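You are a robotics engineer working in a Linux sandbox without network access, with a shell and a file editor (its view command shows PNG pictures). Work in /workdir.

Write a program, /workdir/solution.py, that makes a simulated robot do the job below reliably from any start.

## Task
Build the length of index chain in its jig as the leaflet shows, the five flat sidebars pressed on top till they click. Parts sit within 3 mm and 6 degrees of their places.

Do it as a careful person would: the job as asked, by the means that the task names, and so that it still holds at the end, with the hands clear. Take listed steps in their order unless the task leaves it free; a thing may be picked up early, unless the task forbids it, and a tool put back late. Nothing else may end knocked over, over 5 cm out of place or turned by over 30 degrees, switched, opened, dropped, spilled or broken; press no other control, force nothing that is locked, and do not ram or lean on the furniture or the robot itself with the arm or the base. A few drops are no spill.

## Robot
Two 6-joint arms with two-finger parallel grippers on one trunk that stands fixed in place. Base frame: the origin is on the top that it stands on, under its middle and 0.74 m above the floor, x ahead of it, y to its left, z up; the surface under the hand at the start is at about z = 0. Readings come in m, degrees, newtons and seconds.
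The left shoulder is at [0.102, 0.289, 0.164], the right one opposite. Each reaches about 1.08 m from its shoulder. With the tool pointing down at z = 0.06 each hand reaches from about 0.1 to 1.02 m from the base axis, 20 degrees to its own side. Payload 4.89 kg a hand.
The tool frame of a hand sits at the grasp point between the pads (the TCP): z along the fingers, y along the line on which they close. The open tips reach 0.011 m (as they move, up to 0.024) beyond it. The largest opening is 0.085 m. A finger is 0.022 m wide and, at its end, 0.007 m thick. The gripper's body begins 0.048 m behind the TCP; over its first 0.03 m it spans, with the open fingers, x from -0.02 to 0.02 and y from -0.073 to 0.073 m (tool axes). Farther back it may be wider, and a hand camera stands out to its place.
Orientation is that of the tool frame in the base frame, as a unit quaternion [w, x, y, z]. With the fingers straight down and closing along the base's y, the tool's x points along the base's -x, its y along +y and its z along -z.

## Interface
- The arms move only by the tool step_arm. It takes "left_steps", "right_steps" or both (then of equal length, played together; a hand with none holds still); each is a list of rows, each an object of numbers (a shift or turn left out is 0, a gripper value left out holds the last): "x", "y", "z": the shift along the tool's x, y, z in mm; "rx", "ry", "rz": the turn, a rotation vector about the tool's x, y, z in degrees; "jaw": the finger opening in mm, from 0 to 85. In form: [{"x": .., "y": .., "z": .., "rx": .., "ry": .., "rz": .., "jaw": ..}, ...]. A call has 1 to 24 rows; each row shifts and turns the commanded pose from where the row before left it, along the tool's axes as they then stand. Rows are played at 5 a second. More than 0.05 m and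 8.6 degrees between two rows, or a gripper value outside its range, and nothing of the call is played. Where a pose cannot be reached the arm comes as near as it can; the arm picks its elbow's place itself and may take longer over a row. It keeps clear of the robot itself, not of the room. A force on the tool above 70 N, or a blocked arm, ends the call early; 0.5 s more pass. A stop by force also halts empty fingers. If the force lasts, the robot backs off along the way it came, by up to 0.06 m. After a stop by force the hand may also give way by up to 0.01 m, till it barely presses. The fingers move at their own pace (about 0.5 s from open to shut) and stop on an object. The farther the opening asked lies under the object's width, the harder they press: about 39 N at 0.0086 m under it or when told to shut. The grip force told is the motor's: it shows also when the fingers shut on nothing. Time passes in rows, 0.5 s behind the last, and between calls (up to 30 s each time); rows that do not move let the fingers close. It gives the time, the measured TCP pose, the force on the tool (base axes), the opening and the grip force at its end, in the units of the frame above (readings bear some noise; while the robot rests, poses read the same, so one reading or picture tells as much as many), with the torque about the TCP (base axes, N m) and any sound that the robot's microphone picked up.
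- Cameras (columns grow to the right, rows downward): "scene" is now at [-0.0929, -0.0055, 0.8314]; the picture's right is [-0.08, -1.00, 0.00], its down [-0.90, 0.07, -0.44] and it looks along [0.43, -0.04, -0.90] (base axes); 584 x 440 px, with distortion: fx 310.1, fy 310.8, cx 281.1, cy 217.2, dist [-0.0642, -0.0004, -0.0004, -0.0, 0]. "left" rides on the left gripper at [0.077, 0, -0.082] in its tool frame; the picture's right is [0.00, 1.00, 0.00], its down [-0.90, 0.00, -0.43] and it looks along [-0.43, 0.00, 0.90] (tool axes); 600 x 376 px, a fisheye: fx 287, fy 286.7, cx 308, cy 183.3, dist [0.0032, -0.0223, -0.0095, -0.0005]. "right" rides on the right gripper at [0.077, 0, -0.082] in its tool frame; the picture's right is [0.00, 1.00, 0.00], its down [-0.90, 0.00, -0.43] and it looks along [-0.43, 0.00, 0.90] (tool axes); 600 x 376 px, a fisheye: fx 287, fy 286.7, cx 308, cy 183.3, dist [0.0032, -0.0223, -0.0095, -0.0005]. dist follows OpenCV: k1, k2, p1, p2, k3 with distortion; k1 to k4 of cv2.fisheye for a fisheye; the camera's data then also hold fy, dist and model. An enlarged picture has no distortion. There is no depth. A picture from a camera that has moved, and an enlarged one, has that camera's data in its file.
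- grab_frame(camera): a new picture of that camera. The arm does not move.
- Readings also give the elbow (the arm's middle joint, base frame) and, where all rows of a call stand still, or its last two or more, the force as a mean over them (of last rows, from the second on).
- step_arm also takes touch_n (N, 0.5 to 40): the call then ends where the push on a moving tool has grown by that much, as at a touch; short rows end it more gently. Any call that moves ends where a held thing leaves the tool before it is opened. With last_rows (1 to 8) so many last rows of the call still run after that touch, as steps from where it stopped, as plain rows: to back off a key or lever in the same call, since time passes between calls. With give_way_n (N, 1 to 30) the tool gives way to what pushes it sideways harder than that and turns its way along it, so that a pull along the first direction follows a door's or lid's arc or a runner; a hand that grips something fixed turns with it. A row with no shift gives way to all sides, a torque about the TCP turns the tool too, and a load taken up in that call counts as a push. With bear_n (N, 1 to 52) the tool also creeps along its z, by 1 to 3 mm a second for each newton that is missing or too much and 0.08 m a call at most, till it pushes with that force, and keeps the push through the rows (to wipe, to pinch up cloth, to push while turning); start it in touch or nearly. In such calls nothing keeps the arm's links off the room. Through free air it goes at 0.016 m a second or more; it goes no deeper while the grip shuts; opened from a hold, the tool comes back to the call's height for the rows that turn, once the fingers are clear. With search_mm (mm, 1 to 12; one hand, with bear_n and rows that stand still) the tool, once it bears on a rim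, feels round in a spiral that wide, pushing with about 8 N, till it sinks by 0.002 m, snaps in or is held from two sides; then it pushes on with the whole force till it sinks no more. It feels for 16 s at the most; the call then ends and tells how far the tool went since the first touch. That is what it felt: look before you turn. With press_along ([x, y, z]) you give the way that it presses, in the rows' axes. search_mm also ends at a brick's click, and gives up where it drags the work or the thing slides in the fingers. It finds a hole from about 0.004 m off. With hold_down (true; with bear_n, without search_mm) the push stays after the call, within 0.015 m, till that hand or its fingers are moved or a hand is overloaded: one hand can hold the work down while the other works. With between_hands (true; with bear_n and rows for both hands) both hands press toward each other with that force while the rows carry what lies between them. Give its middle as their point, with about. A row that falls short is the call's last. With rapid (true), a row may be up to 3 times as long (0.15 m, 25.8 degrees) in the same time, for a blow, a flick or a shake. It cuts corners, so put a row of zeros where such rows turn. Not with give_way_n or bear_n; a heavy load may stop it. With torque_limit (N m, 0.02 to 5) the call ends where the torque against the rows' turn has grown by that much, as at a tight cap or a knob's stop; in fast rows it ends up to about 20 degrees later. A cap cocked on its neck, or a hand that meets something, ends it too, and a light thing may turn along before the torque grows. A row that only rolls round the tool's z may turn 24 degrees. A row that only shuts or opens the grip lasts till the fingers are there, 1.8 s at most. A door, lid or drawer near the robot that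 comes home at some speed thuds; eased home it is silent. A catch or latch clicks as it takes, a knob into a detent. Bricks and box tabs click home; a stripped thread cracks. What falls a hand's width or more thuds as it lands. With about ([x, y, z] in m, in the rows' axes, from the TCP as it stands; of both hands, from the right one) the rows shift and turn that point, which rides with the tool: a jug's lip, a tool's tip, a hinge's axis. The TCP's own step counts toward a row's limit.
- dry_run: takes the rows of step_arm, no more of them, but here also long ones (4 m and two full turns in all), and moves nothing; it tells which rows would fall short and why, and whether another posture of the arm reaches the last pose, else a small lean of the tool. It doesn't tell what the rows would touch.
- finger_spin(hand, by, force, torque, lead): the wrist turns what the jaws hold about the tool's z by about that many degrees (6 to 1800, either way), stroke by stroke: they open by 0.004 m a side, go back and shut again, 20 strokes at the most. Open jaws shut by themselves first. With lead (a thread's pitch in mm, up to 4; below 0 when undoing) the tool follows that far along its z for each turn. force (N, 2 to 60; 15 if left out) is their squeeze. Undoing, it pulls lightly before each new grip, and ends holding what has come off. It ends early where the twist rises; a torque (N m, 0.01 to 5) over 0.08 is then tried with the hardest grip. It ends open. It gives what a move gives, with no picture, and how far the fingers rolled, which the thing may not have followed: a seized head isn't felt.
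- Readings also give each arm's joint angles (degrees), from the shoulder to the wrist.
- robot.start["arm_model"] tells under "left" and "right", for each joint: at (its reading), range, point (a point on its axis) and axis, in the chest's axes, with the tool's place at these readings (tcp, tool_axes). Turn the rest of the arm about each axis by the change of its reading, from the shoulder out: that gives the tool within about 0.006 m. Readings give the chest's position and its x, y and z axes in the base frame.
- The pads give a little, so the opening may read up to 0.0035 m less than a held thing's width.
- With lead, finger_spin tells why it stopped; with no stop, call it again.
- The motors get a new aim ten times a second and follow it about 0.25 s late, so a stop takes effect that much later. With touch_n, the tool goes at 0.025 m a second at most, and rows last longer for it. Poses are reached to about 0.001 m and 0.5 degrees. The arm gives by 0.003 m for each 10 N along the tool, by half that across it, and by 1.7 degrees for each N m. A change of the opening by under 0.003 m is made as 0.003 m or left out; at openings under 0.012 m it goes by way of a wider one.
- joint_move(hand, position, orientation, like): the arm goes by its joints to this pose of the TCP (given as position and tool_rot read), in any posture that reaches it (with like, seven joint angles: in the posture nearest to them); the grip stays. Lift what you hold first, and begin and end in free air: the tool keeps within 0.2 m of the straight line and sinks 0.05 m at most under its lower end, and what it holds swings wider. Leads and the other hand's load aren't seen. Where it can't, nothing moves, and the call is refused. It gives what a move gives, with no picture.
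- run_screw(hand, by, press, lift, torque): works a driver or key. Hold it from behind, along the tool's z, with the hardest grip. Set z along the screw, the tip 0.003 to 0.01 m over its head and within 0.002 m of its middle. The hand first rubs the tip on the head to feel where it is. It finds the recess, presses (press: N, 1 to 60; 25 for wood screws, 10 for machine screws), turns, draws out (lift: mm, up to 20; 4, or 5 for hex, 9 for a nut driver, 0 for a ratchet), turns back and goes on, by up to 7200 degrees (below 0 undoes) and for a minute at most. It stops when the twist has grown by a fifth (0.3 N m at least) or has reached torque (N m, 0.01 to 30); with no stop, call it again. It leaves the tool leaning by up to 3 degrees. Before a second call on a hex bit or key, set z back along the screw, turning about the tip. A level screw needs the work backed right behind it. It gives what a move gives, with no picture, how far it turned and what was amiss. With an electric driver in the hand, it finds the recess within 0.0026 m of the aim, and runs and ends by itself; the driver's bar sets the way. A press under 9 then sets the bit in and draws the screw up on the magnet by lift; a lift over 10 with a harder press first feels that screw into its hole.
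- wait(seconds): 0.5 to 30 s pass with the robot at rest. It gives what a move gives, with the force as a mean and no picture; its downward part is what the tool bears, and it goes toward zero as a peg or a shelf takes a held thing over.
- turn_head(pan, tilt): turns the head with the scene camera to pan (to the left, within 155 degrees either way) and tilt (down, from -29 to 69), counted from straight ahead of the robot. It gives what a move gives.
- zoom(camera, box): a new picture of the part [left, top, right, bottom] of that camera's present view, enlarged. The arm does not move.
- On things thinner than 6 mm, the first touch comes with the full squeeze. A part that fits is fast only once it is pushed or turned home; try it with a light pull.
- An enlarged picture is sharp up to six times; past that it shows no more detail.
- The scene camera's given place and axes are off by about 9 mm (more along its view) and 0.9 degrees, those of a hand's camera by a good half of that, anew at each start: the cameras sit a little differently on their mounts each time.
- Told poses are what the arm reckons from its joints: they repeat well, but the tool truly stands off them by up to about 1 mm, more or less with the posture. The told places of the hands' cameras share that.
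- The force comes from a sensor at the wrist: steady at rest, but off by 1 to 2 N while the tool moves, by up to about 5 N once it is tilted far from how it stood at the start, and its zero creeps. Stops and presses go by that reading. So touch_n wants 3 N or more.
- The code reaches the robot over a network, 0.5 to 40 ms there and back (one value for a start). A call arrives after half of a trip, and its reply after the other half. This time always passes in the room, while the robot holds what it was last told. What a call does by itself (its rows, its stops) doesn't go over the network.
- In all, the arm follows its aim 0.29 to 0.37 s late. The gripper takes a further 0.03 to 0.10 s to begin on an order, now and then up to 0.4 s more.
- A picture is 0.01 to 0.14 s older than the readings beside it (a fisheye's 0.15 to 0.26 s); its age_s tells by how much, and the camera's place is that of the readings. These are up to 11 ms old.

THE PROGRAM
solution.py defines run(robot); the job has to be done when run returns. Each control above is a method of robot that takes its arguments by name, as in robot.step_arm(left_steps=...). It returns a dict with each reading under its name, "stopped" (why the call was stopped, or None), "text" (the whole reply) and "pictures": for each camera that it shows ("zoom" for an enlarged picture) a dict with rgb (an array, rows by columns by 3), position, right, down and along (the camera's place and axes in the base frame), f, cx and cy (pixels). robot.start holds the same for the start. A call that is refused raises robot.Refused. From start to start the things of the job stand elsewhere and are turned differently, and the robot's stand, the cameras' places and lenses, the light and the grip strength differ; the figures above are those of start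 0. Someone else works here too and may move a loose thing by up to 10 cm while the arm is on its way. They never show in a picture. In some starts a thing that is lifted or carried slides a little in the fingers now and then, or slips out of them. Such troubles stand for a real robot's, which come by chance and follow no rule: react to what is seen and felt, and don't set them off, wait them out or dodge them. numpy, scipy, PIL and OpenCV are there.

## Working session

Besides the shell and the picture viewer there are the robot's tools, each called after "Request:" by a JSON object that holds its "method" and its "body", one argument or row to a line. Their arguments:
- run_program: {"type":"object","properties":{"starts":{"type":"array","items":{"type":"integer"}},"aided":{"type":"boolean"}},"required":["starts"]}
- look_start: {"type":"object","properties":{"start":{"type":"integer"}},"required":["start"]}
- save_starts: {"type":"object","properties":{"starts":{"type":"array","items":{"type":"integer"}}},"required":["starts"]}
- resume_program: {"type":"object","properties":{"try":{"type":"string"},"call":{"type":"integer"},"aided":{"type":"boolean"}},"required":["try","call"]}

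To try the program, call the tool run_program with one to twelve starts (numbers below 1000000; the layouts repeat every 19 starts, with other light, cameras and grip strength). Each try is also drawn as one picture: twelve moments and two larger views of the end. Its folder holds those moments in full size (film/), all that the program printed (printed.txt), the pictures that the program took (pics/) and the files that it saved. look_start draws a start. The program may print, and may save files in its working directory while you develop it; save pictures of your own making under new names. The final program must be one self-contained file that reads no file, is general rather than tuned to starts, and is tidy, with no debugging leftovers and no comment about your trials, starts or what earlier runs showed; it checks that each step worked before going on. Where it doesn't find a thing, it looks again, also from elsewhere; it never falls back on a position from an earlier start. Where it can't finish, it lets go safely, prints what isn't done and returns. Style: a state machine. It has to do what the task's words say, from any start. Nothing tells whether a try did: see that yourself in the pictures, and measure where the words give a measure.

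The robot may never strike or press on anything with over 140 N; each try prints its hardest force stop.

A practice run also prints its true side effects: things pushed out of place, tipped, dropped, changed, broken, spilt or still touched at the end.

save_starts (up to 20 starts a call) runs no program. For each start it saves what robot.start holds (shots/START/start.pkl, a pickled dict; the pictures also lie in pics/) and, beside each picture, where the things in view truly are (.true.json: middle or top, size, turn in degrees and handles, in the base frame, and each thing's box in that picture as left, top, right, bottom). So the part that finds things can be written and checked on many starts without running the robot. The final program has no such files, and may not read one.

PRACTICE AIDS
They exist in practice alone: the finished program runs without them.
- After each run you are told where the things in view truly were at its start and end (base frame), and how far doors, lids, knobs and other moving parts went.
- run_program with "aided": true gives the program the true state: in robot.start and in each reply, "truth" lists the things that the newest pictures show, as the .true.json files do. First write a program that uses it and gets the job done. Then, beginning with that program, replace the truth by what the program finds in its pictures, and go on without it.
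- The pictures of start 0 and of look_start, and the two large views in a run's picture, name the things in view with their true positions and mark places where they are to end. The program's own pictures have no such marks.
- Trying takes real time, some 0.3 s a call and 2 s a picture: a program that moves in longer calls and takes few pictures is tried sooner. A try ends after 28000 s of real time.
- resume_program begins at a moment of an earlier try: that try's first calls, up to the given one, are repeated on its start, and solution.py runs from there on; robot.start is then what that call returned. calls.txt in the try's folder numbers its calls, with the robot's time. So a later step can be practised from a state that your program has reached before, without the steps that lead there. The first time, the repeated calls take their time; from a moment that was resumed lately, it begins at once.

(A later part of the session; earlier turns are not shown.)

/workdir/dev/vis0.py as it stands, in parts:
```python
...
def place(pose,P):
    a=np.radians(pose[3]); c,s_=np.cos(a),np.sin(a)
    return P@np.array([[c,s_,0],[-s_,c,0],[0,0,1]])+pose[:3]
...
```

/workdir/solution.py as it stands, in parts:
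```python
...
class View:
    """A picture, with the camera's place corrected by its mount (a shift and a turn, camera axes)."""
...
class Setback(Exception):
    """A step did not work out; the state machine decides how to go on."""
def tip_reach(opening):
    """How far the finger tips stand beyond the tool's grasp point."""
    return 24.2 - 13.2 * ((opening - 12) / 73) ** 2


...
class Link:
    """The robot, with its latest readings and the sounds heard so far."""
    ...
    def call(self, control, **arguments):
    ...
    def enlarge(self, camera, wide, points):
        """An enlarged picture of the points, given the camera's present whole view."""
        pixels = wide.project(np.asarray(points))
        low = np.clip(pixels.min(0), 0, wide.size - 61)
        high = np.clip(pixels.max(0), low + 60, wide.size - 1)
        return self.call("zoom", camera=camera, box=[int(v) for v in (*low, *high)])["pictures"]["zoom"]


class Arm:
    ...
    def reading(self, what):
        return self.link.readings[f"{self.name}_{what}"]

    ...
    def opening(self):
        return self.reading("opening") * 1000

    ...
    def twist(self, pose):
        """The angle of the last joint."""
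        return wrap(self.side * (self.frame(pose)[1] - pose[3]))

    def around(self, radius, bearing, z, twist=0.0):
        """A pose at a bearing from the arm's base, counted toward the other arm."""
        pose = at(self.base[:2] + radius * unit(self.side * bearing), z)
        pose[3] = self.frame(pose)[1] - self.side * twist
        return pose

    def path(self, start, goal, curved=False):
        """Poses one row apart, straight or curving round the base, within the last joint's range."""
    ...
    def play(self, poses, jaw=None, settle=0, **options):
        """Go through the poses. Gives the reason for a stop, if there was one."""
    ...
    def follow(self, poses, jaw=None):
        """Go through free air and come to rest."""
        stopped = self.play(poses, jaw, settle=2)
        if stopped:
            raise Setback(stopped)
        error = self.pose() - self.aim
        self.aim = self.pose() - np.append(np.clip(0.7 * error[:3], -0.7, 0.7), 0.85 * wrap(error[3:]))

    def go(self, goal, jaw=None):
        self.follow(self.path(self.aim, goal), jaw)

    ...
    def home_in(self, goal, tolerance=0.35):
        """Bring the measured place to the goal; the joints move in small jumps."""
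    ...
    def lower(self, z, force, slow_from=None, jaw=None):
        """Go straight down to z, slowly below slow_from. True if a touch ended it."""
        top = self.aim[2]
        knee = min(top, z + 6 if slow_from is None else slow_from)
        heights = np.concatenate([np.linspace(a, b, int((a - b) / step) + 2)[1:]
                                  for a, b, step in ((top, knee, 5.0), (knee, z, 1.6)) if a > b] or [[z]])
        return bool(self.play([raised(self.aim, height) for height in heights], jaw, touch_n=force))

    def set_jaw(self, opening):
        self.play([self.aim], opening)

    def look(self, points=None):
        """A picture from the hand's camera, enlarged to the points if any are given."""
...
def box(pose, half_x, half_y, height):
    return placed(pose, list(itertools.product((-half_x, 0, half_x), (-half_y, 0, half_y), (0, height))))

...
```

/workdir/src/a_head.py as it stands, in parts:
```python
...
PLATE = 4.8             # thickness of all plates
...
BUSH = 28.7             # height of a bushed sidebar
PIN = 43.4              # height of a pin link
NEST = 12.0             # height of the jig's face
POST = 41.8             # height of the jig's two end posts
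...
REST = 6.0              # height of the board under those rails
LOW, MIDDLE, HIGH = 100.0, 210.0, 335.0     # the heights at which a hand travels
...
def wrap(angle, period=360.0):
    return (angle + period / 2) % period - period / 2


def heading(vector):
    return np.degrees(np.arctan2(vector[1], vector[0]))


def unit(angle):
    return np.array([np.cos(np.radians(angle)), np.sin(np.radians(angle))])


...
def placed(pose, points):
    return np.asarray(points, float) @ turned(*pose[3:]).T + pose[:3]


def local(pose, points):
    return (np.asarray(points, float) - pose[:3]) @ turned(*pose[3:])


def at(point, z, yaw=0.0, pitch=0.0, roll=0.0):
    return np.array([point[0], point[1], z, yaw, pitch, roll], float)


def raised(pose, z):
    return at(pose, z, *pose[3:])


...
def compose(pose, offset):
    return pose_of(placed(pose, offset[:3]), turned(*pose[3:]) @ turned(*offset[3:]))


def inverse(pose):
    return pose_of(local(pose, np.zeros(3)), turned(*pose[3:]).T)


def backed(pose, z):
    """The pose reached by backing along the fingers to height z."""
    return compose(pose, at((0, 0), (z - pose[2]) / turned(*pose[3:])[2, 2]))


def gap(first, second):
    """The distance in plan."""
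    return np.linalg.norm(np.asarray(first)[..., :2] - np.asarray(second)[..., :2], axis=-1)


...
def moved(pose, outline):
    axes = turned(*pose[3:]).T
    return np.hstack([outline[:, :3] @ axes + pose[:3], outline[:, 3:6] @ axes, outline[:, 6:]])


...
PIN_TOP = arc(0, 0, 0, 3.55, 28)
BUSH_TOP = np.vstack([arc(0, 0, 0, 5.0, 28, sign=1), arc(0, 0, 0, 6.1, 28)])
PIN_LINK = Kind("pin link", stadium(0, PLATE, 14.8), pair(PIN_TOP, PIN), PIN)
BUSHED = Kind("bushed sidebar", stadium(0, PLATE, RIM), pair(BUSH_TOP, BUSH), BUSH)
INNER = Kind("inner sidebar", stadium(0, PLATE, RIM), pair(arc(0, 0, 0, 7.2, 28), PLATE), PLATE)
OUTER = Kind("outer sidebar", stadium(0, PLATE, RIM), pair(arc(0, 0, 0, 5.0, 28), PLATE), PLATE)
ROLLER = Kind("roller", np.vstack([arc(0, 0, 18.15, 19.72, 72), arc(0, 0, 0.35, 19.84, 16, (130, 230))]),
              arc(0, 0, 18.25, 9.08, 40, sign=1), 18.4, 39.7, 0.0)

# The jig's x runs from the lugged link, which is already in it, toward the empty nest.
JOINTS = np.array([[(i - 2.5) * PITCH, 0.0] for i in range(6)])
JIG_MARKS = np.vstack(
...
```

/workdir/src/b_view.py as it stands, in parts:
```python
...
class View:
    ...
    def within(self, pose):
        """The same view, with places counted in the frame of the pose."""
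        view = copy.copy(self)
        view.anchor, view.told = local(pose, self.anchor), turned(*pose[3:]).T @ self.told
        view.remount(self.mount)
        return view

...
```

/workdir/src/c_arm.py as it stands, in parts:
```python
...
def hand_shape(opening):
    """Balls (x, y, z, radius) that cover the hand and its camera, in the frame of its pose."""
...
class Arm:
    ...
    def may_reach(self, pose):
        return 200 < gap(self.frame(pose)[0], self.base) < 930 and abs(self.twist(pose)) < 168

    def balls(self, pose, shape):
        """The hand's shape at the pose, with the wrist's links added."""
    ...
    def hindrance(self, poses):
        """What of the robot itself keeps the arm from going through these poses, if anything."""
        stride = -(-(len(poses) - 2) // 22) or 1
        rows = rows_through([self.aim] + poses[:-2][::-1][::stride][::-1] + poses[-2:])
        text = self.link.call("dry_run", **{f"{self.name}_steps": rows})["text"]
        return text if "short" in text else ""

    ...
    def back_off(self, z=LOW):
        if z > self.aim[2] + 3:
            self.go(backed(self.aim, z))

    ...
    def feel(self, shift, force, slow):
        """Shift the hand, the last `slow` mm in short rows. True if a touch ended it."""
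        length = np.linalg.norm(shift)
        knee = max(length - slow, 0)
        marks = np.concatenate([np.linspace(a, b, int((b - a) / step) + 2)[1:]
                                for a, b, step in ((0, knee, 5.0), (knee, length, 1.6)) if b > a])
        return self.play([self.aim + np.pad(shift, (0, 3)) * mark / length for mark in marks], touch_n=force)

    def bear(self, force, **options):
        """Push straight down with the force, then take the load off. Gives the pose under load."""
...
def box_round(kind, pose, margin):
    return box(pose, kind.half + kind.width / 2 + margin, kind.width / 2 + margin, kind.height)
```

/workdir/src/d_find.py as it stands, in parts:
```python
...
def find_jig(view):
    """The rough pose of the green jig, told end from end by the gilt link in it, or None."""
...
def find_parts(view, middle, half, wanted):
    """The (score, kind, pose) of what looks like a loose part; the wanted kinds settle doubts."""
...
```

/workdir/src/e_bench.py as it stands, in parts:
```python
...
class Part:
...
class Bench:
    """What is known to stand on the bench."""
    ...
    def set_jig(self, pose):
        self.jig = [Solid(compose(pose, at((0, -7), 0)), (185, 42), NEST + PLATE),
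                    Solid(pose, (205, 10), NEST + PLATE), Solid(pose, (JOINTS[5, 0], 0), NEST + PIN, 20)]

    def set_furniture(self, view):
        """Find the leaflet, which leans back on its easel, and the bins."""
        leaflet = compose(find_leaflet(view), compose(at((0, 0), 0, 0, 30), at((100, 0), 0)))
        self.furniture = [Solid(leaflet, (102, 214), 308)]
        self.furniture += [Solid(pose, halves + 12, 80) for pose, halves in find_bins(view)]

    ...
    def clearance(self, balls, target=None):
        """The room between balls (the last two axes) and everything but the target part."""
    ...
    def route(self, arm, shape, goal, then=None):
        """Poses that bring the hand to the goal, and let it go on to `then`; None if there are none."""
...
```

```bash
cd /workdir; cat > src/f_job.py <<'E'


# ---------------------------------------------------------------- the job

@dataclass(eq=False)
class Slot:
    """A place in the chain: the joints that a part goes on, and the height at which it seats."""
    kind: Kind
    joints: tuple
    seat: float

    def pose(self, jig, turn=0):
        return compose(jig, at(JOINTS[list(self.joints)].mean(0), self.seat, turn))

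    def stud(self, joint):
        """The outline and the height of the top over which the part goes at a joint."""
        if 0 < joint < 5:
            return PIN_TOP, NEST + PIN
        return (PIN_TOP, POST) if self.kind is BUSHED else (BUSH_TOP, NEST + PLATE + BUSH)


def leaflet_steps():
    inner_links, outer_links = ((0, 1), (4, 5), (2, 3)), ((1, 2), (3, 4))
    return ([Slot(PIN_LINK, outer_links[1], NEST)]
            + [Slot(BUSHED, joints, NEST + PLATE) for joints in inner_links]
            + [Slot(ROLLER, (joint,), NEST + 2 * PLATE) for joint in range(6)]
            + [Slot(INNER, joints, NEST + BUSH) for joints in inner_links]
            + [Slot(OUTER, joints, NEST + BUSH + PLATE) for joints in outer_links])


@dataclass(eq=False)
class Grip:
    """A way to take a part: the hand's turn from it, its lean, and its shift along it."""
    part: Part
    turn: float
    pitch: float
    shift: float

    @property
    def jaw(self):
        return self.part.kind.width + 12

    @property
    def handy(self):
        """Whether the part can go straight into the chain from this grip."""
        return abs(self.pitch) <= 15 and not self.shift

    @property
    def corner(self):
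        """How far the lean drops a corner of the finger tips."""
        return 11 * abs(np.sin(np.radians(self.pitch)))

    def pose(self):
        kind, pose = self.part.kind, self.part.pose
        yaw = self.turn + (pose[3] if kind.half else 0)
        tips = max(pose[2] + (-3 if kind.half else 3), (REST if pose[2] > REST else 0) + 1 + self.corner)
        point = at(pose[:2] + self.shift * unit(yaw), tips, yaw, self.pitch)
        return compose(point, at((0, 0), tip_reach(self.jaw)))


# The (lean, shift) of grips, from the plain one to those for parts in awkward places.
GRIP_STYLES = ([(0, 0)],
               [(pitch, 0) for pitch in (8, -8, 15, -15)],
               list(itertools.product((0, 15, -15, 25, -25, 35, -35, 45, -45), (22, -22, 0))))
PRESSES = (30, 42, 52)


class State(Enum):
    SURVEY = auto()         # park the arms, find the jig
    CALIBRATE = auto()      # measure the cameras against the jig, find the parts
    CHOOSE = auto()         # take the next step, pick a part and go above it
    SEARCH = auto()         # look again, from elsewhere
    INSPECT = auto()        # look closely at the part
    GRASP = auto()
    CARRY = auto()
    SET_DOWN = auto()       # put the part on the bench, to take it afresh
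    AIM = auto()            # measure the part in the fingers and the studs that it goes on
    INSERT = auto()
    VERIFY = auto()
    PRESS = auto()
    RECOVER = auto()
    RETIRE = auto()         # let go, take the hands away
    END = auto()


class Job:
    def __init__(self, robot):
        self.link = Link(robot)
        self.arms = [Arm(self.link, name) for name in ("right", "left")]
        self.arm = self.arms[0]
        self.bench = Bench()
        self.todo = leaflet_steps()
        self.scene_mount = None
        self.lookouts = self.new_lookouts()
        self.grip = self.slot = None
        self.held = None        # the held part's pose in the frame of the hand
        self.target = None      # the pose at which it is to seat
        self.attempts = self.setbacks = 0

    def run(self):
        state = State.SURVEY
        while state is not State.END:
            try:
                state = getattr(self, state.name.lower())()
            except Setback as setback:
                print(f"{state.name}: {setback}")
                self.setbacks += 1
                state = (State.END if state is State.RETIRE
                         else State.RECOVER if self.setbacks < 40 else State.RETIRE)
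        for slot in self.todo:
            print(f"Not done: the {slot.kind.name} on joints {slot.joints}")
        if not self.todo:
            print("The chain is built.")

    # ------------------------------------------------------------ getting about

    def shape(self, arm):
        shape = hand_shape(arm.opening())
        if self.held is not None and arm is self.arm:
            shape = np.vstack([shape, self.grip.part.balls(self.held)])
        return shape

    def travel(self, arm, goal, then=None):
        """Go to the goal, if there is a clear way."""
        poses = self.bench.route(arm, self.shape(arm), goal, then) if arm.may_reach(goal) else None
        if poses:
            arm.follow(poses)
        return bool(poses)

    def park(self, arm):
        """Swing an arm up and behind, out of the other arm's way and the scene camera's view."""
        if not arm.parked and self.travel(arm, arm.around(420, 0, HIGH + 40)):
            arm.follow(arm.path(arm.aim, arm.around(500, -152, 600), curved=True))
            arm.parked = True
        return arm.parked

    def park_all(self):
        for arm in self.arms * 2:
            self.park(arm)

    def use(self, arm):
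        for other in self.arms:
            if other is not arm and not self.park(other):
                raise Setback(f"the {other.name} arm finds no way to its parking place")
        self.arm = arm
        if arm.parked:
            arm.parked = False
            arm.follow(arm.path(arm.aim, arm.around(420, 0, HIGH + 40), curved=True))

    def fit_arms(self):
        """The arms whose cameras are measured, the one in use first."""
        return sorted((arm for arm in self.arms if arm.jig is not None), key=lambda arm: arm is not self.arm)

    # ------------------------------------------------------------ looking

    def note(self, view, middle, half):
        self.bench.note(find_parts(view, middle, half, {slot.kind for slot in self.todo}))

    def scan_bench(self):
        """Find everything afresh with the scene camera."""
        self.park_all()
        wide = View(self.link.picture("scene"), self.scene_mount)
        self.bench.set_furniture(wide)
        self.bench.parts = []
        for middle in itertools.product((100, 480), (480, 20, -440)):
            picture = self.link.enlarge("scene", wide, box(at(middle, 0), 250, 290, 0))
            self.note(View(picture, self.scene_mount), middle, 288)

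    def look_over(self, spot):
        """Bring a hand's camera to bear on a spot. Gives its view, or None."""
        for arm in self.fit_arms() or [self.arm]:
            poses = [at(spot[:2] - back * unit(yaw), z, yaw)
                     for back, z in ((0, MIDDLE + 30), (150, HIGH)) for yaw in range(0, 360, 45)]
            poses = [pose for pose in poses if arm.may_reach(pose)]
            if poses:
                self.use(arm)
            for pose in sorted(poses, key=lambda pose: pose[2] + abs(arm.twist(pose)) / 2):
                if self.travel(arm, pose):
                    return arm.look()
        return None

    @staticmethod
    def new_lookouts():
        spots = [np.array(spot, float) for spot in itertools.product((40, 420, -160), (0, 260, -260, 600, -600))]
        return ([None] + spots) * 2

    def calibrate_hand(self, arm, jig):
        self.use(arm)
        arm.set_jaw(85)
        if not any(self.travel(arm, at(jig, MIDDLE + 30, yaw)) for yaw in (0, 45, -45, 90, -90)):
            return
        seen = find_jig(arm.look())
        jig = jig if seen is None else seen
        middle = compose(jig, at((35, 0), 0))
        views = []
        for turn in (0, 90, 180, 270):
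            if len(views) < 3 and self.travel(arm, at(middle[:2] + 30 * unit(jig[3] + turn), 115, jig[3] + turn)):
                views.append(arm.look(box(middle, 110, 50, 20)))
        if len(views) >= 2:
            mount, jig, support = calibrate(views, [jig] * len(views), arm.mount, 6, jig, 20)
            if support > 0.7:
                arm.mount, arm.jig = mount, jig

    def measure_held(self, points=()):
        """Find the part in the fingers, in a picture that also shows the points."""
        arm, kind = self.arm, self.grip.part.kind
        view = arm.look([*box_round(kind, compose(arm.pose(), self.held), 10), *points])
        inside = view.within(arm.pose())
        for spans in ((6, 0.5, 3, 0.5, 6, 0.5), (22, 0.5, 12, 0.5, 24, 0.5)):
            held, support = locate_part(inside, kind, self.held, spans)
            if support > 0.5:
                self.held = held
                return view
        return None

    # ------------------------------------------------------------ states

    def survey(self):
        for arm in self.arms:
            if not self.bench.furniture:
                arm.back_off(HIGH)
        self.park_all()
        for pan, tilt in ((0, 66), (-15, 58), (15, 58)):
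            self.link.call("turn_head", pan=pan, tilt=tilt)
            wide = View(self.link.picture("scene"), np.zeros(6))
            jig = find_jig(wide)
            if jig is not None:
                self.bench.set_jig(jig)
                self.bench.set_furniture(wide)
                self.jig_sighting = View(self.link.enlarge("scene", wide, box(jig, 230, 90, 0)), np.zeros(6)), jig
                return State.CALIBRATE
        raise Setback("the jig is not in sight")

    def calibrate(self):
        view, rough = self.jig_sighting
        for arm in self.arms * 2:
            if arm.jig is None:
                self.calibrate_hand(arm, rough)
        if not self.fit_arms():
            raise Setback("neither hand could measure the jig")
        jig = self.fit_arms()[0].jig
        self.bench.set_jig(jig)
        self.scene_mount = calibrate([view], [rough], np.zeros(6), 9, jig, 0.01)[0]
        self.scan_bench()
        return State.CHOOSE

    def grips(self, arm, parts, styles):
        """The grips in these styles that the arm has room for, the best first."""
        grips = [Grip(part, turn, pitch, shift) for part in parts for pitch, shift in styles
                 for turn in range(0, 360, 180 if part.kind.half else 20) if part.kind.half or not shift]
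        costs = {}
        for grip in grips:
            pose = grip.pose()
            room = self.room(arm, grip) if arm.may_reach(pose) else -1
            if room > 0:
                costs[grip] = (abs(grip.pitch) + abs(grip.shift) / 4 + abs(arm.twist(pose)) / 30 - min(room, 10)
                               + 30 * (1 - grip.part.score + grip.part.failures) + gap(pose, arm.aim) / 200)
        return sorted(costs, key=costs.get)

    def room(self, arm, grip):
        pose, shape = grip.pose(), hand_shape(grip.jaw)
        poses = [backed(pose, pose[2] + rise) for rise in (0, 15, 40)]
        return self.bench.clearance(np.array([arm.balls(pose, shape) for pose in poses]), grip.part).min()

    def choose(self):
        if not self.todo:
            return State.RETIRE
        kind = self.todo[0].kind
        parts = [part for part in self.bench.parts if part.kind is kind and part.failures < 4]
        for styles, arm in itertools.product(GRIP_STYLES, self.fit_arms()):
            for grip in self.grips(arm, parts, styles):
                self.use(arm)
                if abs(arm.opening() - grip.jaw) > 2:
                    arm.set_jaw(grip.jaw)
                if self.travel(arm, backed(grip.pose(), LOW), grip.pose()):
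                    self.grip = grip
                    return State.INSPECT
        for part in parts:
            part.failures += 2
        return State.SEARCH

    def search(self):
        if not self.lookouts:
            print(f"No {self.todo[0].kind.name} is to be found within reach")
            return State.RETIRE
        spot = self.lookouts.pop(0)
        if spot is None:
            self.scan_bench()
        else:
            view = self.look_over(spot)
            if view:
                self.note(view, spot, 288)
        return State.CHOOSE

    def inspect(self):
        arm, grip, part = self.arm, self.grip, self.grip.part
        part.failures += 1
        expected = part.pose
        self.note(arm.look(), part.pose, 192)
        if part not in self.bench.parts or gap(part.pose, expected) > 25:
            return State.CHOOSE
        guess = part.pose if part.kind.half else at(part.pose, part.pose[2], arm.aim[3])
        view = arm.look(box_round(part.kind, guess, 14))
        for kind in (part.kind, *LOOKALIKES[part.kind]):
            pose, support = locate_part(view, kind, guess, (9, 9, 0.7, 6, 0, 0))
            if support > 0.5:
                break
        else:
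            self.bench.parts.remove(part)
            raise Setback(f"the {part.kind.name} is not where it was seen")
        part.pose = at(pose, pose[2], expected[3] + wrap(pose[3] - expected[3], 180))
        part.kind, part.score = kind, 1.0
        if kind is not self.todo[0].kind or self.room(arm, grip) < -1:
            return State.CHOOSE
        hover = backed(grip.pose(), grip.pose()[2] + 25)
        return State.CHOOSE if arm.hindrance(arm.path(arm.aim, hover) + [grip.pose()]) else State.GRASP

    def grasp(self):
        arm, grip, part = self.arm, self.grip, self.grip.part
        goal = grip.pose()
        arm.home_in(backed(goal, goal[2] + 25), 0.6)
        beyond = 5 if part.kind.half and part.pose[2] < REST else 0
        if arm.feel((backed(goal, goal[2] - beyond) - backed(goal, arm.aim[2]))[:3], 4, slow=10):
            tips = placed(arm.pose(), (0, 0, -tip_reach(grip.jaw)))[2] - grip.corner
            if tips > part.pose[2] + (PLATE - 1.8 if part.kind.half else 10):
                raise Setback(f"a finger came down on something beside the {part.kind.name}")
            arm.play([arm.aim + at((0, 0), 1.4)])
        arm.set_jaw(0)
        if abs(arm.opening() - part.kind.width) > 4:
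            raise Setback(f"the fingers shut to {arm.opening():.0f} mm, not on the {part.kind.name}")
        tool = arm.pose()
        along, _, down = local(tool, part.pose[:3])
        self.held, self.attempts = at((along, 0), down, 0, -tool[4]), 0
        self.bench.parts.remove(part)
        arm.back_off()
        return State.CARRY if grip.handy else State.SET_DOWN

    def hand_for(self, pose):
        """The pose of the hand that puts the held part at a pose."""
        return compose(pose, inverse(self.held))

    def carry(self):
        arm = self.arm
        for slot in (slot for slot in self.todo if slot.kind is self.todo[0].kind):
            seats = sorted((slot.pose(arm.jig, turn) for turn in (0, 180)), key=lambda seat: abs(arm.twist(seat)))
            for seat, side in itertools.product(seats, (45, -45)):
                beside = at(seat[:2] + side * unit(arm.jig[3] + 90), NEST + PIN + 20, seat[3])
                if self.travel(arm, self.hand_for(beside), self.hand_for(seat)):
                    self.slot, self.target = slot, seat
                    return State.AIM
        return State.SET_DOWN

    def set_down(self):
        arm, part = self.arm, self.grip.part
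        self.measure_held()
        shape = self.shape(arm)
        spots = [at(spot, 0, yaw) for spot in itertools.product(range(160, 560, 40), range(-320, 321, 40))
                 for yaw in range(0, 360, 45)]
        room = self.bench.clearance(np.array([part.balls(spot) for spot in spots]) * (1, 1, 1, 0.99))
        spots = [spot for spot, free in zip(spots, room)
                 if free > 25 and all(gap(spot, other.base) > 300 for other in self.arms)]
        for spot in sorted(spots, key=lambda spot: gap(spot, arm.jig) + 2 * abs(arm.twist(spot))):
            goal = self.hand_for(spot)
            if self.bench.clearance(arm.balls(goal, shape)) > 5 and self.travel(arm, raised(goal, goal[2] + 70), goal):
                break
        else:
            raise Setback(f"there is no room to set the {part.kind.name} down")
        arm.go(raised(goal, goal[2] + 25))
        arm.feel(np.array([0, 0, -30.0]), 4, slow=18)
        self.let_go()
        self.bench.parts.append(Part(part.kind, spot))
        return State.CHOOSE

    def let_go(self):
        self.arm.set_jaw(self.grip.jaw)
        self.held = None
        self.arm.back_off()

    def aim(self):
        arm, slot = self.arm, self.slot
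        nominal = slot.pose(arm.jig)
        view = self.measure_held(box_round(slot.kind, raised(nominal, POST), 0) if slot.kind is not PIN_LINK else ())
        if view is None:
            print(f"The {slot.kind.name} can't be made out in the fingers")
            return State.SET_DOWN
        if abs(self.held[4]) > 20 or abs(self.held[0]) > 14:
            return State.SET_DOWN
        if slot.kind is not PIN_LINK:
            studs = []
            for joint in slot.joints:
                outline, top = slot.stud(joint)
                guess = compose(arm.jig, at(JOINTS[joint], top))
                pose, support = locate(view, outline, guess, (3, 3, 0, 0, 0, 0))
                studs.append(pose[:2] if support > 0.6 else guess[:2])
            yaw = self.target[3] + (wrap(heading(studs[1] - studs[0]) - self.target[3], 180) if slot.kind.half else 0)
            self.target = at(np.mean(studs, 0), slot.seat, yaw)
        return State.INSERT

    def insert(self):
        arm, slot = self.arm, self.slot
        entry = NEST + PLATE if slot.kind is PIN_LINK else max(slot.stud(joint)[1] for joint in slot.joints)
        arm.go(self.hand_for(raised(self.target, NEST + PIN + 12)))
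        arm.home_in(self.hand_for(raised(self.target, entry + 3.5)), 0.3)
        arm.feel(np.array([0, 0, slot.seat - 2 - entry - 3.5]), 7, slow=entry)
        short = compose(arm.pose(), self.held)[2] - slot.seat
        if short > 3:
            short = compose(arm.bear(12, search_mm=3), self.held)[2] - slot.seat
        if short > 3:
            self.attempts += 1
            raise Setback(f"the {slot.kind.name} stopped {short:.0f} mm above its seat")
        self.let_go()
        return State.VERIFY

    def height_in_slot(self):
        """How far above its seat the part lies; None if it isn't lying square in its place."""
        kind = self.slot.kind
        view = self.arm.look(box_round(kind, self.target, 14))
        pose, support = locate_part(view, kind, self.target + at((0, 0), 1), (3, 3, 4.5, 2, 3, 3))
        error = compose(inverse(self.target), pose)
        return error[2] if support > 0.4 and gap(error, (0, 0)) < 2.5 and np.abs(error[3:]).max() < 3.5 else None

    def verify(self):
        height = self.height_in_slot()
        if height is None or height > 3:
            raise Setback(f"the {self.slot.kind.name} does not lie in its seat")
        return State.PRESS if self.slot.kind.flat else self.tick_off()

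    def tick_off(self):
        self.todo.remove(self.slot)
        self.lookouts = self.new_lookouts()
        return State.CHOOSE

    def press(self):
        arm = self.arm
        arm.set_jaw(0)
        arm.go(raised(self.target, self.slot.seat + PLATE + tip_reach(12) + 10))
        arm.feel(np.array([0, 0, -13.0]), 5, slow=8)
        self.link.sounds.clear()
        for force in PRESSES:
            arm.bear(force)
            if self.link.sounds:
                break
        arm.go(raised(arm.aim, LOW), self.grip.jaw)
        height = self.height_in_slot()
        if height is None or not self.link.sounds:
            raise Setback(f"the {self.slot.kind.name} did not click home")
        return self.tick_off()

    def recover(self):
        arm = self.arm
        if self.scene_mount is None:
            return State.SURVEY
        if self.held is not None and abs(arm.opening() - self.grip.part.kind.width) < 4:
            arm.go(raised(arm.aim, max(arm.aim[2], LOW)))
            return State.CARRY if self.grip.handy and self.attempts < 3 else State.SET_DOWN
        self.let_go()
        return State.CHOOSE

    def retire(self):
        if self.held is not None:
            self.set_down()
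        self.arm.back_off()
        self.travel(self.arm, self.arm.around(420, 0, HIGH))
        return State.END


def run(robot):
    Job(robot).run()
E
python3 - <<'E'
s=open('/workdir/src/a_head.py').read()
s=s.replace("\n# The jig's x runs","LOOKALIKES = {PIN_LINK: (OUTER, BUSHED), BUSHED: (INNER, PIN_LINK), INNER: (OUTER,), OUTER: (INNER,), ROLLER: ()}\n\n# The jig's x runs")
open('/workdir/src/a_head.py','w').write(s)
E
cat > dev/log.py <<'E'


# ---- development wrapper: logs states and fits, records calls
import pickle as _pickle, time as _time
np.set_printoptions(precision=2, suppress=True, linewidth=200)
_L=open('log.txt','w'); _S={}
def _log(*a): print(*a,file=_L,flush=True)
_print=print
def print(*a,**k):
    _print(*a,**k)
    if 'file' not in k: _print('!!',*a,file=_L,flush=True)
class _Rec:
    def __init__(s,robot): s._r=robot; s.start=robot.start; s.Refused=robot.Refused; s.log=[('start',{},s._thin(robot.start))]
    def _thin(s,rep):
        rep=dict(rep)
        if 'pictures' in rep: rep['pictures']={c:{k:v for k,v in p.items() if k!='rgb'} for c,p in rep['pictures'].items()}
        return rep
    def __getattr__(s,name):
        def f(**k):
            rep=getattr(s._r,name)(**k); s.log.append((name,k,s._thin(rep))); _S['n']=len(s.log)-1
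            if rep.get('stopped') and 'as was asked' not in rep['stopped']: _log('   stop',_S['n'],rep['stopped'])
            if rep.get('heard'): _log('   heard',_S['n'],rep['heard'],k.get('bear_n'))
            if k.get('search_mm'): _log('   searched',_S['n'],[l for l in rep['text'].split('\n') if not l.startswith(('left','right','chest','head','time'))])
            return rep
        return f
def _wrap_state(name):
    f=getattr(Job,name)
    def g(self):
        _S['job']=self
        _log(f"{name.upper()} call {_S.get('n',0)} t={self.link.readings['time_s']} {self.arm.name}")
        r=f(self)
        if name=='choose' and r is State.INSPECT: g_=self.grip; _log('   grip',self.arm.name,g_.part.kind.name,g_.part.pose[:4],g_.turn,g_.pitch,g_.shift,'room',round(float(self.room(self.arm,g_)),1))
        if name=='calibrate': _log('   jigs',[a.jig for a in self.arms],'scene',self.scene_mount)
        if name=='grasp': _log('   held guess',self.held,self.arm.opening(),self.arm.reading('grasp_force'))
        if name=='aim': _log('   target',self.slot.joints,compose(inverse(self.slot.pose(self.arm.jig)),self.target))
        return r
    setattr(Job,name,g)
for _s in State:
    if _s is not State.END: _wrap_state(_s.name.lower())
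_scan=Job.scan_bench
def _scan2(self):
    _scan(self); _log('   parts',[(p.kind.name[:5],*p.pose[[0,1,3]].round().astype(int).tolist(),round(float(p.score),2)) for p in self.bench.parts])
Job.scan_bench=_scan2
_lp=locate_part
def locate_part(view,kind,guess,spans):
    p,s=_lp(view,kind,guess,spans); d=p-guess
    _log('   fit',_S['n'],kind.name,p,'d',d,'rim/marks',round(float(view.support(moved(p,kind.rim))),2),round(float(view.support(moved(p,kind.marks))),2)); return p,s
_lo=locate
def locate(view,outline,guess,spans):
    p,s=_lo(view,outline,guess,spans)
    if len(outline)<60: _log('   stud',compose(inverse(guess),p)[:2],round(float(s),2))
    return p,s
_cal=calibrate
def calibrate(views,roughs,mount,*a):
    r=_cal(views,roughs,mount,*a); _log('   cal',len(views),r[0]-mount,r[1],round(float(r[2]),2)); return r
_feel=Arm.feel
def _feel2(self,shift,force,slow):
    z=self.aim[2]; r=_feel(self,shift,force,slow); j=_S['job']
    _log('   feel',_S['n'],r,'z',round(float(self.pose()[2]),1),'left',round(float(self.pose()[2]-z-shift[2]),1),self.reading('ft_force'),'' if j.held is None else compose(self.pose(),j.held)); return r
Arm.feel=_feel2
_run=run
def run(robot):
    r=_Rec(robot); t=_time.time()
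    try: _run(r)
    finally:
        _pickle.dump(r.log,open('rec.pkl','wb')); _log('END',len(r.log),'calls',round(_time.time()-t),'s real')
E
cat > build.sh <<'E'
#!/bin/sh
# usage: build.sh [dev]
cd /workdir
cat src/[a-f]_*.py > solution.py
[ "$1" = dev ] && cat dev/log.py >> solution.py
python3 -c "import ast;ast.parse(open('solution.py').read())" && wc -l solution.py
E
chmod +x build.sh; ./build.sh dev
```

```text
1337 solution.py
```

Request:
{"method": "run_program", "body": {
  "starts": [2]
}}

```text
start 2: the program ran to its end; ended at 934 s after 612 calls; force stops 0; side effects: none; picture: runs/016_start2/film.png
truly, at the start (base frame, m): pin link middle [0.077, 0.249, 0.022], turned -176.0 degrees; bushed sidebar middle [0.433, 0.341, 0.014], turned -177.0 degrees; chain roller middle [0.179, 0.186, 0.009], turned 120.0 degrees; chain roller middle [0.45, 0.123, 0.009], turned 6.0 degrees; bushed sidebar middle [0.502, 0.022, 0.014], turned 93.0 degrees; chain roller middle [0.283, 0.224, 0.009], turned -106.0 degrees; chain roller middle [0.298, 0.301, 0.009], turned -165.0 degrees; bushed sidebar middle [0.135, 0.034, 0.014], turned 93.0 degrees; chain roller middle [0.141, -0.146, 0.009], turned -83.0 degrees; chain roller middle [0.462, -0.099, 0.009], turned -3.0 degrees; inner sidebar middle [0.303, -0.395, 0.016], turned -95.0 degrees; inner sidebar middle [0.362, -0.4, 0.016], turned -95.0 degrees; inner sidebar middle [0.422, -0.406, 0.016], turned -95.0 degrees; outer sidebar middle [0.482, -0.411, 0.016], turned -95.0 degrees; outer sidebar middle [0.542, -0.416, 0.016], turned -95.0 degrees; chain leaflet middle [0.652, -0.034, 0.133], turned -84.0 degrees
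truly, at the end (base frame, m): pin link middle [0.29, -0.183, 0.034], turned -90.0 degrees; bushed sidebar middle [0.29, -0.247, 0.031], turned -90.0 degrees; chain roller middle [0.29, -0.215, 0.031], turned 135.0 degrees; chain roller middle [0.291, -0.151, 0.031], turned 56.0 degrees; bushed sidebar middle [0.29, -0.12, 0.031], turned 90.0 degrees; chain roller middle [0.291, -0.025, 0.031], turned -74.0 degrees; chain roller middle [0.289, -0.278, 0.031], turned -134.0 degrees; bushed sidebar middle [0.29, 0.007, 0.031], turned 90.0 degrees; chain roller middle [0.29, 0.038, 0.031], turned -33.0 degrees; chain roller middle [0.29, -0.088, 0.031], turned 69.0 degrees; inner sidebar middle [0.303, -0.395, 0.016], turned -95.0 degrees; inner sidebar middle [0.362, -0.4, 0.016], turned -95.0 degrees; inner sidebar middle [0.422, -0.406, 0.016], turned -95.0 degrees; outer sidebar middle [0.482, -0.411, 0.016], turned -95.0 degrees; outer sidebar middle [0.542, -0.416, 0.016], turned -95.0 degrees; sidebar rest middle [0.422, -0.406, 0.007], turned -95.0 degrees
VERIFY: the roller does not lie in its seat
No roller is to be found within reach
Not done: the roller on joints (5,)
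Not done: the inner sidebar on joints (0, 1)
Not done: the inner sidebar on joints (4, 5)
Not done: the inner sidebar on joints (2, 3)
Not done: the outer sidebar on joints (1, 2)
Not done: the outer sidebar on joints (3, 4)
```

```bash
cd /workdir; cut -c1-230 runs/016_start2/log.txt | head -230
```

```text
SURVEY call 0 t=0.0 right
CALIBRATE call 11 t=20.9 right
   cal 3 [-1.77 -3.25 -0.08  0.33 -0.3  -0.73] [ 290.14 -119.83    0.    -89.14    0.      0.  ] 1.0
   cal 3 [-3.11 -2.76 -3.56  0.68 -0.13 -0.03] [ 290.49 -120.1     0.    -90.25    0.      0.  ] 1.0
   cal 1 [ 1.11 -2.21  5.97  0.2   0.51  0.07] [ 290.49 -120.1     0.    -90.25    0.      0.  ] 0.98
   parts [('rolle', 300, 302, 0, 0.97), ('rolle', 285, 224, 0, 0.98), ('pin l', 79, 250, 0, 0.87), ('rolle', 142, -145, 0, 0.98), ('rolle', 181, 186, 0, 0.97), ('bushe', 136, 35, 95, 0.92), ('inner', 302, -395, 85, 0.99), ('bushe'
   jigs [array([ 290.14, -119.83,    0.  ,  -89.14,    0.  ,    0.  ]), array([ 290.49, -120.1 ,    0.  ,  -90.25,    0.  ,    0.  ])] scene [ 1.11 -2.21  5.97  0.2   0.51  0.07]
CHOOSE call 56 t=102.4 left
   grip right pin link [ 79.  249.5   0.    0. ] 0 0 0 room 64.0
INSPECT call 61 t=120.5 right
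   fit 63 pin link [ 77.9  249.51   0.36   4.73  -0.    -0.  ] d [ 1.9   0.01  0.36 -0.27 -0.   -0.  ] rim/marks 0.88 1.0
GRASP call 64 t=120.5 right
   feel 66 True z 22.7 left 4.7 [0.3, -0.6, 1.1] 
   held guess [ -0.54   0.   -23.54   0.     0.12   0.  ] 30.0 38.8
CARRY call 69 t=128.8 right
AIM call 71 t=132.7 right
   fit 72 pin link [ -1.09   0.57 -23.44   0.21   0.35  -0.28] d [-0.56  0.57  0.09  0.21  0.23 -0.28] rim/marks 0.84 0.95
   target (3, 4) [  0.   0.   0. 180.   0.   0.]
INSERT call 72 t=132.7 right
   feel 75 True z 36.1 left 2.5 [0.4, 0.1, 0.8] [ 290.6  -183.6    12.65   90.86   -0.14    0.04]
VERIFY call 77 t=140.3 right
   fit 78 pin link [ 290.82 -183.65   12.51   90.92    0.16   -0.44] d [-0.28 -0.33 -0.49  0.06  0.16 -0.44] rim/marks 0.81 0.96
CHOOSE call 78 t=140.3 right
   grip right bushed sidebar [136.  35.   0.  95.] 0 0 0 room 62.7
INSPECT call 80 t=143.1 right
   fit 82 bushed sidebar [134.74  34.61   0.56  94.24  -0.    -0.  ] d [ 0.24  1.11  0.56 -0.76 -0.   -0.  ] rim/marks 0.88 0.87
GRASP call 83 t=143.1 right
   feel 85 True z 22.2 left 4.2 [0.2, -0.3, 1.5] 
   held guess [  0.02   0.   -23.64   0.    -0.     0.  ] 30.0 38.5
CARRY call 88 t=150.9 right
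AIM call 90 t=152.9 right
   fit 91 bushed sidebar [ -1.42   0.55 -22.84   0.16  -0.26  -0.25] d [-1.43  0.55  0.8   0.16 -0.26 -0.25] rim/marks 0.63 0.67
   stud [ 2.81 -2.11] 0.32
   stud [0.18 1.3 ] 0.93
   target (0, 1) [   0.09    0.65    0.   -178.83    0.      0.  ]
INSERT call 91 t=152.9 right
   feel 98 True z 63.5 left 25.8 [2.6, -1.5, -0.1] [289.5    6.67  40.67  91.78  -0.02   0.  ]
   stop 99 stopped in row 8 (right hand): it sank and bears again, or is held from two sides; the commanded pose is now the measured one
   searched 99 ['the right tool went since the first touch: [0.0003, 0.0005, -0.0002]', 'stopped in row 8 (right hand): it sank and bears again, or is held from two sides; the commanded pose is now the measured one']
VERIFY call 102 t=177.2 right
   fit 103 bushed sidebar [290.31   7.3   17.87  91.88   1.95  -0.34] d [ 1.43  0.22  0.07 -0.15  1.95 -0.34] rim/marks 0.88 0.51
CHOOSE call 103 t=177.2 right
   grip right bushed sidebar [435. 342.   0.   5.] 0 0 0 room 64.0
INSPECT call 105 t=181.2 right
   fit 107 bushed sidebar [433.05 342.39   0.39   4.19   0.    -0.  ] d [ 1.05  0.39  0.39 -0.81  0.   -0.  ] rim/marks 0.91 0.97
GRASP call 108 t=181.2 right
   feel 111 True z 22.7 left 4.7 [0.6, -0.9, 1.4] 
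   held guess [ -0.61   0.   -23.71   0.    -0.13   0.  ] 30.0 39.2
CARRY call 114 t=190.4 right
AIM call 116 t=194.5 right
   fit 117 bushed sidebar [ -0.5    0.57 -23.57   0.57   0.02   0.18] d [0.11 0.57 0.14 0.57 0.15 0.18] rim/marks 0.75 0.85
   stud [1.18 2.68] 0.43
   stud [ 0.2 -2. ] 1.0
   target (4, 5) [  0.1  -1.    0.  178.2   0.    0. ]
INSERT call 117 t=194.5 right
   feel 124 True z 54.7 left 16.1 [-0.6, 0.0, -1.4] [ 290.78 -246.88   31.13   88.95   -0.22    0.26]
   stop 125 stopped in row 8 (right hand): it sank and bears again, or is held from two sides; the commanded pose is now the measured one
   searched 125 ['the right tool went since the first touch: [-0.0008, 0.0003, -0.0071]', 'stopped in row 8 (right hand): it sank and bears again, or is held from two sides; the commanded pose is now the measured one']
VERIFY call 128 t=214.3 right
   fit 129 bushed sidebar [ 290.12 -246.77   17.29   91.25    0.06   -0.23] d [-0.94  0.16 -0.51  2.18  0.06 -0.23] rim/marks 0.94 0.64
CHOOSE call 129 t=214.3 right
   grip right bushed sidebar [501.   21.5   0.   95. ] 0 0 0 room 17.1
INSPECT call 131 t=217.5 right
   fit 133 bushed sidebar [501.79  22.45   0.45  93.46  -0.    -0.  ] d [-0.71  2.45  0.45 -1.54 -0.   -0.  ] rim/marks 0.88 0.93
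GRASP call 134 t=217.5 right
   feel 138 True z 22.3 left 4.3 [0.1, -0.2, 1.9] 
   held guess [  0.66   0.   -23.75   0.     0.16   0.  ] 30.0 39.1
CARRY call 141 t=227.9 right
AIM call 143 t=230.1 right
   fit 144 bushed sidebar [  0.97   0.6  -23.53   0.36   0.16  -0.19] d [ 0.31  0.6   0.22  0.36 -0.   -0.19] rim/marks 0.72 0.93
   stud [ 4.55 -2.8 ] 0.25
   stud [ 0.09 -0.34] 0.93
   target (2, 3) [  0.05  -0.17   0.   179.69   0.     0.  ]
INSERT call 144 t=230.1 right
   feel 152 True z 41.0 left 2.7 [-0.2, -0.2, 1.4] [ 290.35 -119.51   17.47   91.49    0.08   -0.11]
VERIFY call 154 t=246.9 right
   fit 155 bushed sidebar [ 290.79 -120.33   17.33   91.69    2.06   -0.03] d [ 0.82 -0.45 -0.47  1.13  2.06 -0.03] rim/marks 0.81 0.47
CHOOSE call 155 t=246.9 right
   grip right roller [ 142. -145.    0.    0.] 40 0 0 room 62.8
INSPECT call 158 t=251.1 right
   fit 160 roller [ 141.47 -144.55   -0.09   40.05   -0.     -0.  ] d [-0.53  0.45 -0.09  0.   -0.   -0.  ] rim/marks 0.98 0.8
GRASP call 161 t=251.1 right
   feel 164 False z 23.7 left 0.5 [1.2, 0.1, 1.3] 
   held guess [ -0.18   0.   -23.79   0.    -0.11   0.  ] 39.5 37.9
CARRY call 166 t=259.7 right
AIM call 168 t=262.3 right
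   fit 169 roller [  0.23   0.58 -23.71  -0.    -0.52  -0.13] d [ 0.41  0.58  0.08 -0.   -0.41 -0.13] rim/marks 0.9 0.72
   stud [-0.02  1.69] 0.68
   target (0,) [ -0.02   1.69   0.   180.     0.     0.  ]
INSERT call 169 t=262.3 right
   feel 176 True z 64.5 left 21.2 [0.7, -0.6, 0.9] [289.62  38.65  40.79  91.13   0.13  -0.12]
   stop 177 stopped in row 8 (right hand): it sank and bears again, or is held from two sides; the commanded pose is now the measured one
   searched 177 ['the right tool went since the first touch: [-0.0008, 0.0008, -0.0191]', 'stopped in row 8 (right hand): it sank and bears again, or is held from two sides; the commanded pose is now the measured one']
VERIFY call 180 t=279.8 right
   fit 181 roller [289.29  39.23  21.3   90.86  -0.11  -0.27] d [-0.16  0.28 -1.3  -0.   -0.11 -0.27] rim/marks 0.95 0.7
CHOOSE call 181 t=279.8 right
   grip right roller [285. 224.   0.   0.] 60 0 0 room 43.9
INSPECT call 183 t=282.3 right
   fit 185 roller [282.99 224.9    0.04  60.04  -0.    -0.  ] d [-0.51  0.9   0.04  0.   -0.   -0.  ] rim/marks 0.98 1.0
GRASP call 186 t=282.3 right
   feel 188 False z 23.3 left -0.0 [0.5, -0.1, -0.1] 
   held guess [  0.02   0.   -23.46   0.    -0.12   0.  ] 38.4 38.6
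CARRY call 190 t=290.1 right
AIM call 192 t=292.5 right
   fit 193 roller [  0.     0.57 -23.44   0.    -0.5    0.04] d [-0.02  0.57  0.02  0.   -0.39  0.04] rim/marks 0.83 0.95
   stud [-0.02  1.76] 0.79
   target (1,) [ -0.02   1.76   0.   180.     0.     0.  ]
INSERT call 193 t=292.5 right
   feel 200 True z 64.3 left 21.2 [0.3, -0.4, 1.4] [290.13 -24.74  40.86  90.89  -0.18   0.04]
   stop 201 stopped in row 8 (right hand): it sank and bears again, or is held from two sides; the commanded pose is now the measured one
   searched 201 ['the right tool went since the first touch: [-0.0002, 0.0009, -0.019]', 'stopped in row 8 (right hand): it sank and bears again, or is held from two sides; the commanded pose is now the measured one']
VERIFY call 204 t=310.4 right
   fit 205 roller [290.19 -24.39  21.58  90.86  -0.12  -0.33] d [-0.27  0.15 -1.02  0.   -0.12 -0.33] rim/marks 0.94 0.6
CHOOSE call 205 t=310.4 right
   grip right roller [ 462. -100.    0.    0.] 20 0 0 room 64.2
INSPECT call 207 t=314.1 right
   fit 209 roller [462.76 -98.3    0.1   20.06  -0.     0.  ] d [ 0.76  0.2   0.1   0.   -0.    0.  ] rim/marks 0.99 0.75
GRASP call 210 t=314.1 right
   feel 212 False z 23.3 left -0.1 [-0.3, -1.2, 0.7] 
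   held guess [  0.18   0.   -23.29   0.     0.06   0.  ] 39.199999999999996 39.4
CARRY call 214 t=321.9 right
AIM call 216 t=325.1 right
   fit 217 roller [  0.32   0.55 -23.59  -0.    -0.22  -0.43] d [ 0.13  0.55 -0.3  -0.   -0.28 -0.43] rim/marks 0.86 0.93
   stud [0.19 0.22] 0.93
   target (2,) [  0.19   0.22   0.   180.     0.     0.  ]
INSERT call 217 t=325.1 right
   feel 220 True z 64.3 left 21.1 [0.6, -0.5, 0.6] [290.18 -88.29  40.71  90.97   0.02  -0.02]
   stop 221 stopped in row 8 (right hand): it sank and bears again, or is held from two sides; the commanded pose is now the measured one
   searched 221 ['the right tool went since the first touch: [-0.0005, -0.0001, -0.019]', 'stopped in row 8 (right hand): it sank and bears again, or is held from two sides; the commanded pose is now the measured one']
VERIFY call 224 t=338.6 right
   fit 225 roller [289.85 -88.66  21.33  90.86  -0.14  -0.36] d [-0.04 -0.39 -1.27 -0.   -0.14 -0.36] rim/marks 0.92 0.57
CHOOSE call 225 t=338.6 right
   grip right roller [451.5 126.5   0.    0. ] 40 0 0 room 54.5
INSPECT call 227 t=341.6 right
   fit 229 roller [450.45 123.94   0.13  40.04  -0.    -0.  ] d [ 0.45  1.94  0.13  0.   -0.   -0.  ] rim/marks 0.99 0.88
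GRASP call 230 t=341.6 right
   feel 232 False z 23.8 left 0.4 [0.3, -0.5, 0.6] 
   held guess [ -0.46   0.   -23.77   0.     0.25   0.  ] 39.199999999999996 38.1
CARRY call 234 t=349.4 right
AIM call 236 t=352.0 right
   fit 237 roller [  0.17   0.52 -23.93  -0.    -0.19  -0.25] d [ 0.62  0.52 -0.15 -0.   -0.45 -0.25] rim/marks 0.89 0.88
   stud [0.8  0.01] 0.89
   target (3,) [  0.8    0.01   0.   180.     0.     0.  ]
INSERT call 237 t=352.0 right
   feel 244 True z 64.4 left 20.9 [-0.1, -0.7, 0.9] [ 291.21 -152.48   40.47   90.73    0.13   -0.08]
   stop 245 stopped in row 8 (right hand): it sank and bears again, or is held from two sides; the commanded pose is now the measured one
   searched 245 ['the right tool went since the first touch: [-0.0008, 0.0001, -0.019]', 'stopped in row 8 (right hand): it sank and bears again, or is held from two sides; the commanded pose is now the measured one']
VERIFY call 248 t=369.7 right
   fit 249 roller [ 290.69 -152.48   21.09   90.86   -0.08   -0.32] d [ 0.04 -0.11 -1.51 -0.   -0.08 -0.32] rim/marks 0.97 0.62
CHOOSE call 249 t=369.7 right
   grip right roller [180. 185.   0.   0.] 60 0 0 room 64.3
INSPECT call 251 t=372.9 right
   fit 253 roller [178.9  187.11  -0.28  60.    -0.    -0.  ] d [ 0.4   0.61 -0.28 -0.   -0.   -0.  ] rim/marks 0.97 1.0
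GRASP call 254 t=372.9 right
   feel 256 False z 23.9 left 0.9 [0.8, -0.4, 0.8] 
   held guess [ -0.77   0.   -24.18   0.     0.3    0.  ] 39.5 39.0
CARRY call 258 t=380.1 right
AIM call 260 t=383.3 right
   fit 261 roller [ -0.36   0.56 -24.     0.    -0.08  -0.05] d [ 0.41  0.56  0.18  0.   -0.37 -0.05] rim/marks 0.9 0.82
   stud [ 1.89 -2.2 ] 0.89
   target (4,) [  1.89  -2.2    0.   180.     0.     0.  ]
INSERT call 261 t=383.3 right
   feel 264 True z 64.6 left 21.1 [0.5, -0.8, 1.9] [ 289.28 -216.57   40.6    90.65   -0.32   -0.13]
   stop 265 stopped in row 8 (right hand): it sank and bears again, or is held from two sides; the commanded pose is now the measured one
   searched 265 ['the right tool went since the first touch: [0.0006, 0.0016, -0.019]', 'stopped in row 8 (right hand): it sank and bears again, or is held from two sides; the commanded pose is now the measured one']
VERIFY call 268 t=399.1 right
   fit 269 roller [ 289.98 -215.23   21.61   90.86   -0.18   -0.26] d [ 0.57  1.76 -0.99 -0.   -0.18 -0.26] rim/marks 0.97 0.68
CHOOSE call 269 t=399.1 right
   grip right roller [295.5 302.    0.    0. ] 60 0 0 room 64.3
INSPECT call 271 t=403.1 right
   fit 273 roller [298.2  302.04   0.02  59.96  -0.    -0.  ] d [-0.3   1.54  0.02  0.   -0.   -0.  ] rim/marks 0.99 1.0
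GRASP call 274 t=403.1 right
   feel 278 False z 24.1 left 0.8 [1.0, -0.6, 0.5] 
   held guess [  0.15   0.   -24.08   0.     0.21   0.  ] 38.4 38.5
CARRY call 280 t=412.9 right
AIM call 282 t=416.7 right
   fit 283 roller [  0.26   0.56 -24.08  -0.    -0.13  -0.28] d [ 0.11  0.56  0.   -0.   -0.35 -0.28] rim/marks 0.85 0.8
   stud [3.36 1.9 ] 0.38
   target (5,) [  0.  -0.   0. 180.   0.   0.]
INSERT call 283 t=416.7 right
   feel 286 True z 68.4 left 24.7 [-0.4, -1.4, -0.5] [ 292.04 -278.38   44.33   90.81   -0.05   -0.04]
   stop 287 stopped in row 8 (right hand): it sank and bears again, or is held from two sides; the commanded pose is now the measured one
   searched 287 ['the right tool went since the first touch: [-0.003, 0.0007, -0.019]', 'stopped in row 8 (right hand): it sank and bears again, or is held from two sides; the commanded pose is now the measured one']
VERIFY call 290 t=431.7 right
   fit 291 roller [ 289.47 -277.59   21.58   90.86   -0.15   -0.3 ] d [-3.06  0.96 -1.02  0.   -0.15 -0.3 ] rim/marks 0.97 0.85
!! VERIFY: the roller does not lie in its seat
RECOVER call 291 t=431.7 right
CHOOSE call 292 t=432.8 right
SEARCH call 292 t=432.8 right
   parts [('inner', 302, -395, 85, 0.99), ('inner', 422, -406, 85, 0.99), ('inner', 362, -401, 85, 0.99), ('outer', 540, -418, 85, 0.87), ('outer', 478, -412, 85, 0.82)]
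CHOOSE call 303 t=444.7 right
SEARCH call 303 t=444.7 right
CHOOSE call 308 t=461.3 right
SEARCH call 308 t=461.3 right
CHOOSE call 311 t=464.2 right
SEARCH call 311 t=464.2 right
CHOOSE call 321 t=474.7 right
SEARCH call 321 t=474.7 right
CHOOSE call 335 t=502.1 left
SEARCH call 335 t=502.1 left
CHOOSE call 349 t=531.3 right
SEARCH call 349 t=531.3 right
CHOOSE call 353 t=540.0 right
SEARCH call 353 t=540.0 right
CHOOSE call 356 t=543.0 right
SEARCH call 356 t=543.0 right
CHOOSE call 359 t=547.1 right
SEARCH call 359 t=547.1 right
CHOOSE call 368 t=569.1 left
SEARCH call 368 t=569.1 left
CHOOSE call 377 t=591.4 right
SEARCH call 377 t=591.4 right
CHOOSE call 406 t=599.4 right
SEARCH call 406 t=599.4 right
CHOOSE call 416 t=608.3 right
SEARCH call 416 t=608.3 right
CHOOSE call 426 t=617.8 right
SEARCH call 426 t=617.8 right
CHOOSE call 441 t=646.7 left
SEARCH call 441 t=646.7 left
CHOOSE call 456 t=676.0 right
SEARCH call 456 t=676.0 right
   parts [('inner', 302, -395, 85, 0.99), ('inner', 422, -406, 85, 0.99), ('inner', 362, -401, 85, 0.99), ('outer', 540, -418, 85, 0.87), ('outer', 480, -413, 85, 0.82)]
CHOOSE call 469 t=690.9 right
SEARCH call 469 t=690.9 right
CHOOSE call 474 t=707.7 right
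SEARCH call 474 t=707.7 right
CHOOSE call 477 t=710.6 right
SEARCH call 477 t=710.6 right
CHOOSE call 487 t=721.0 right
```

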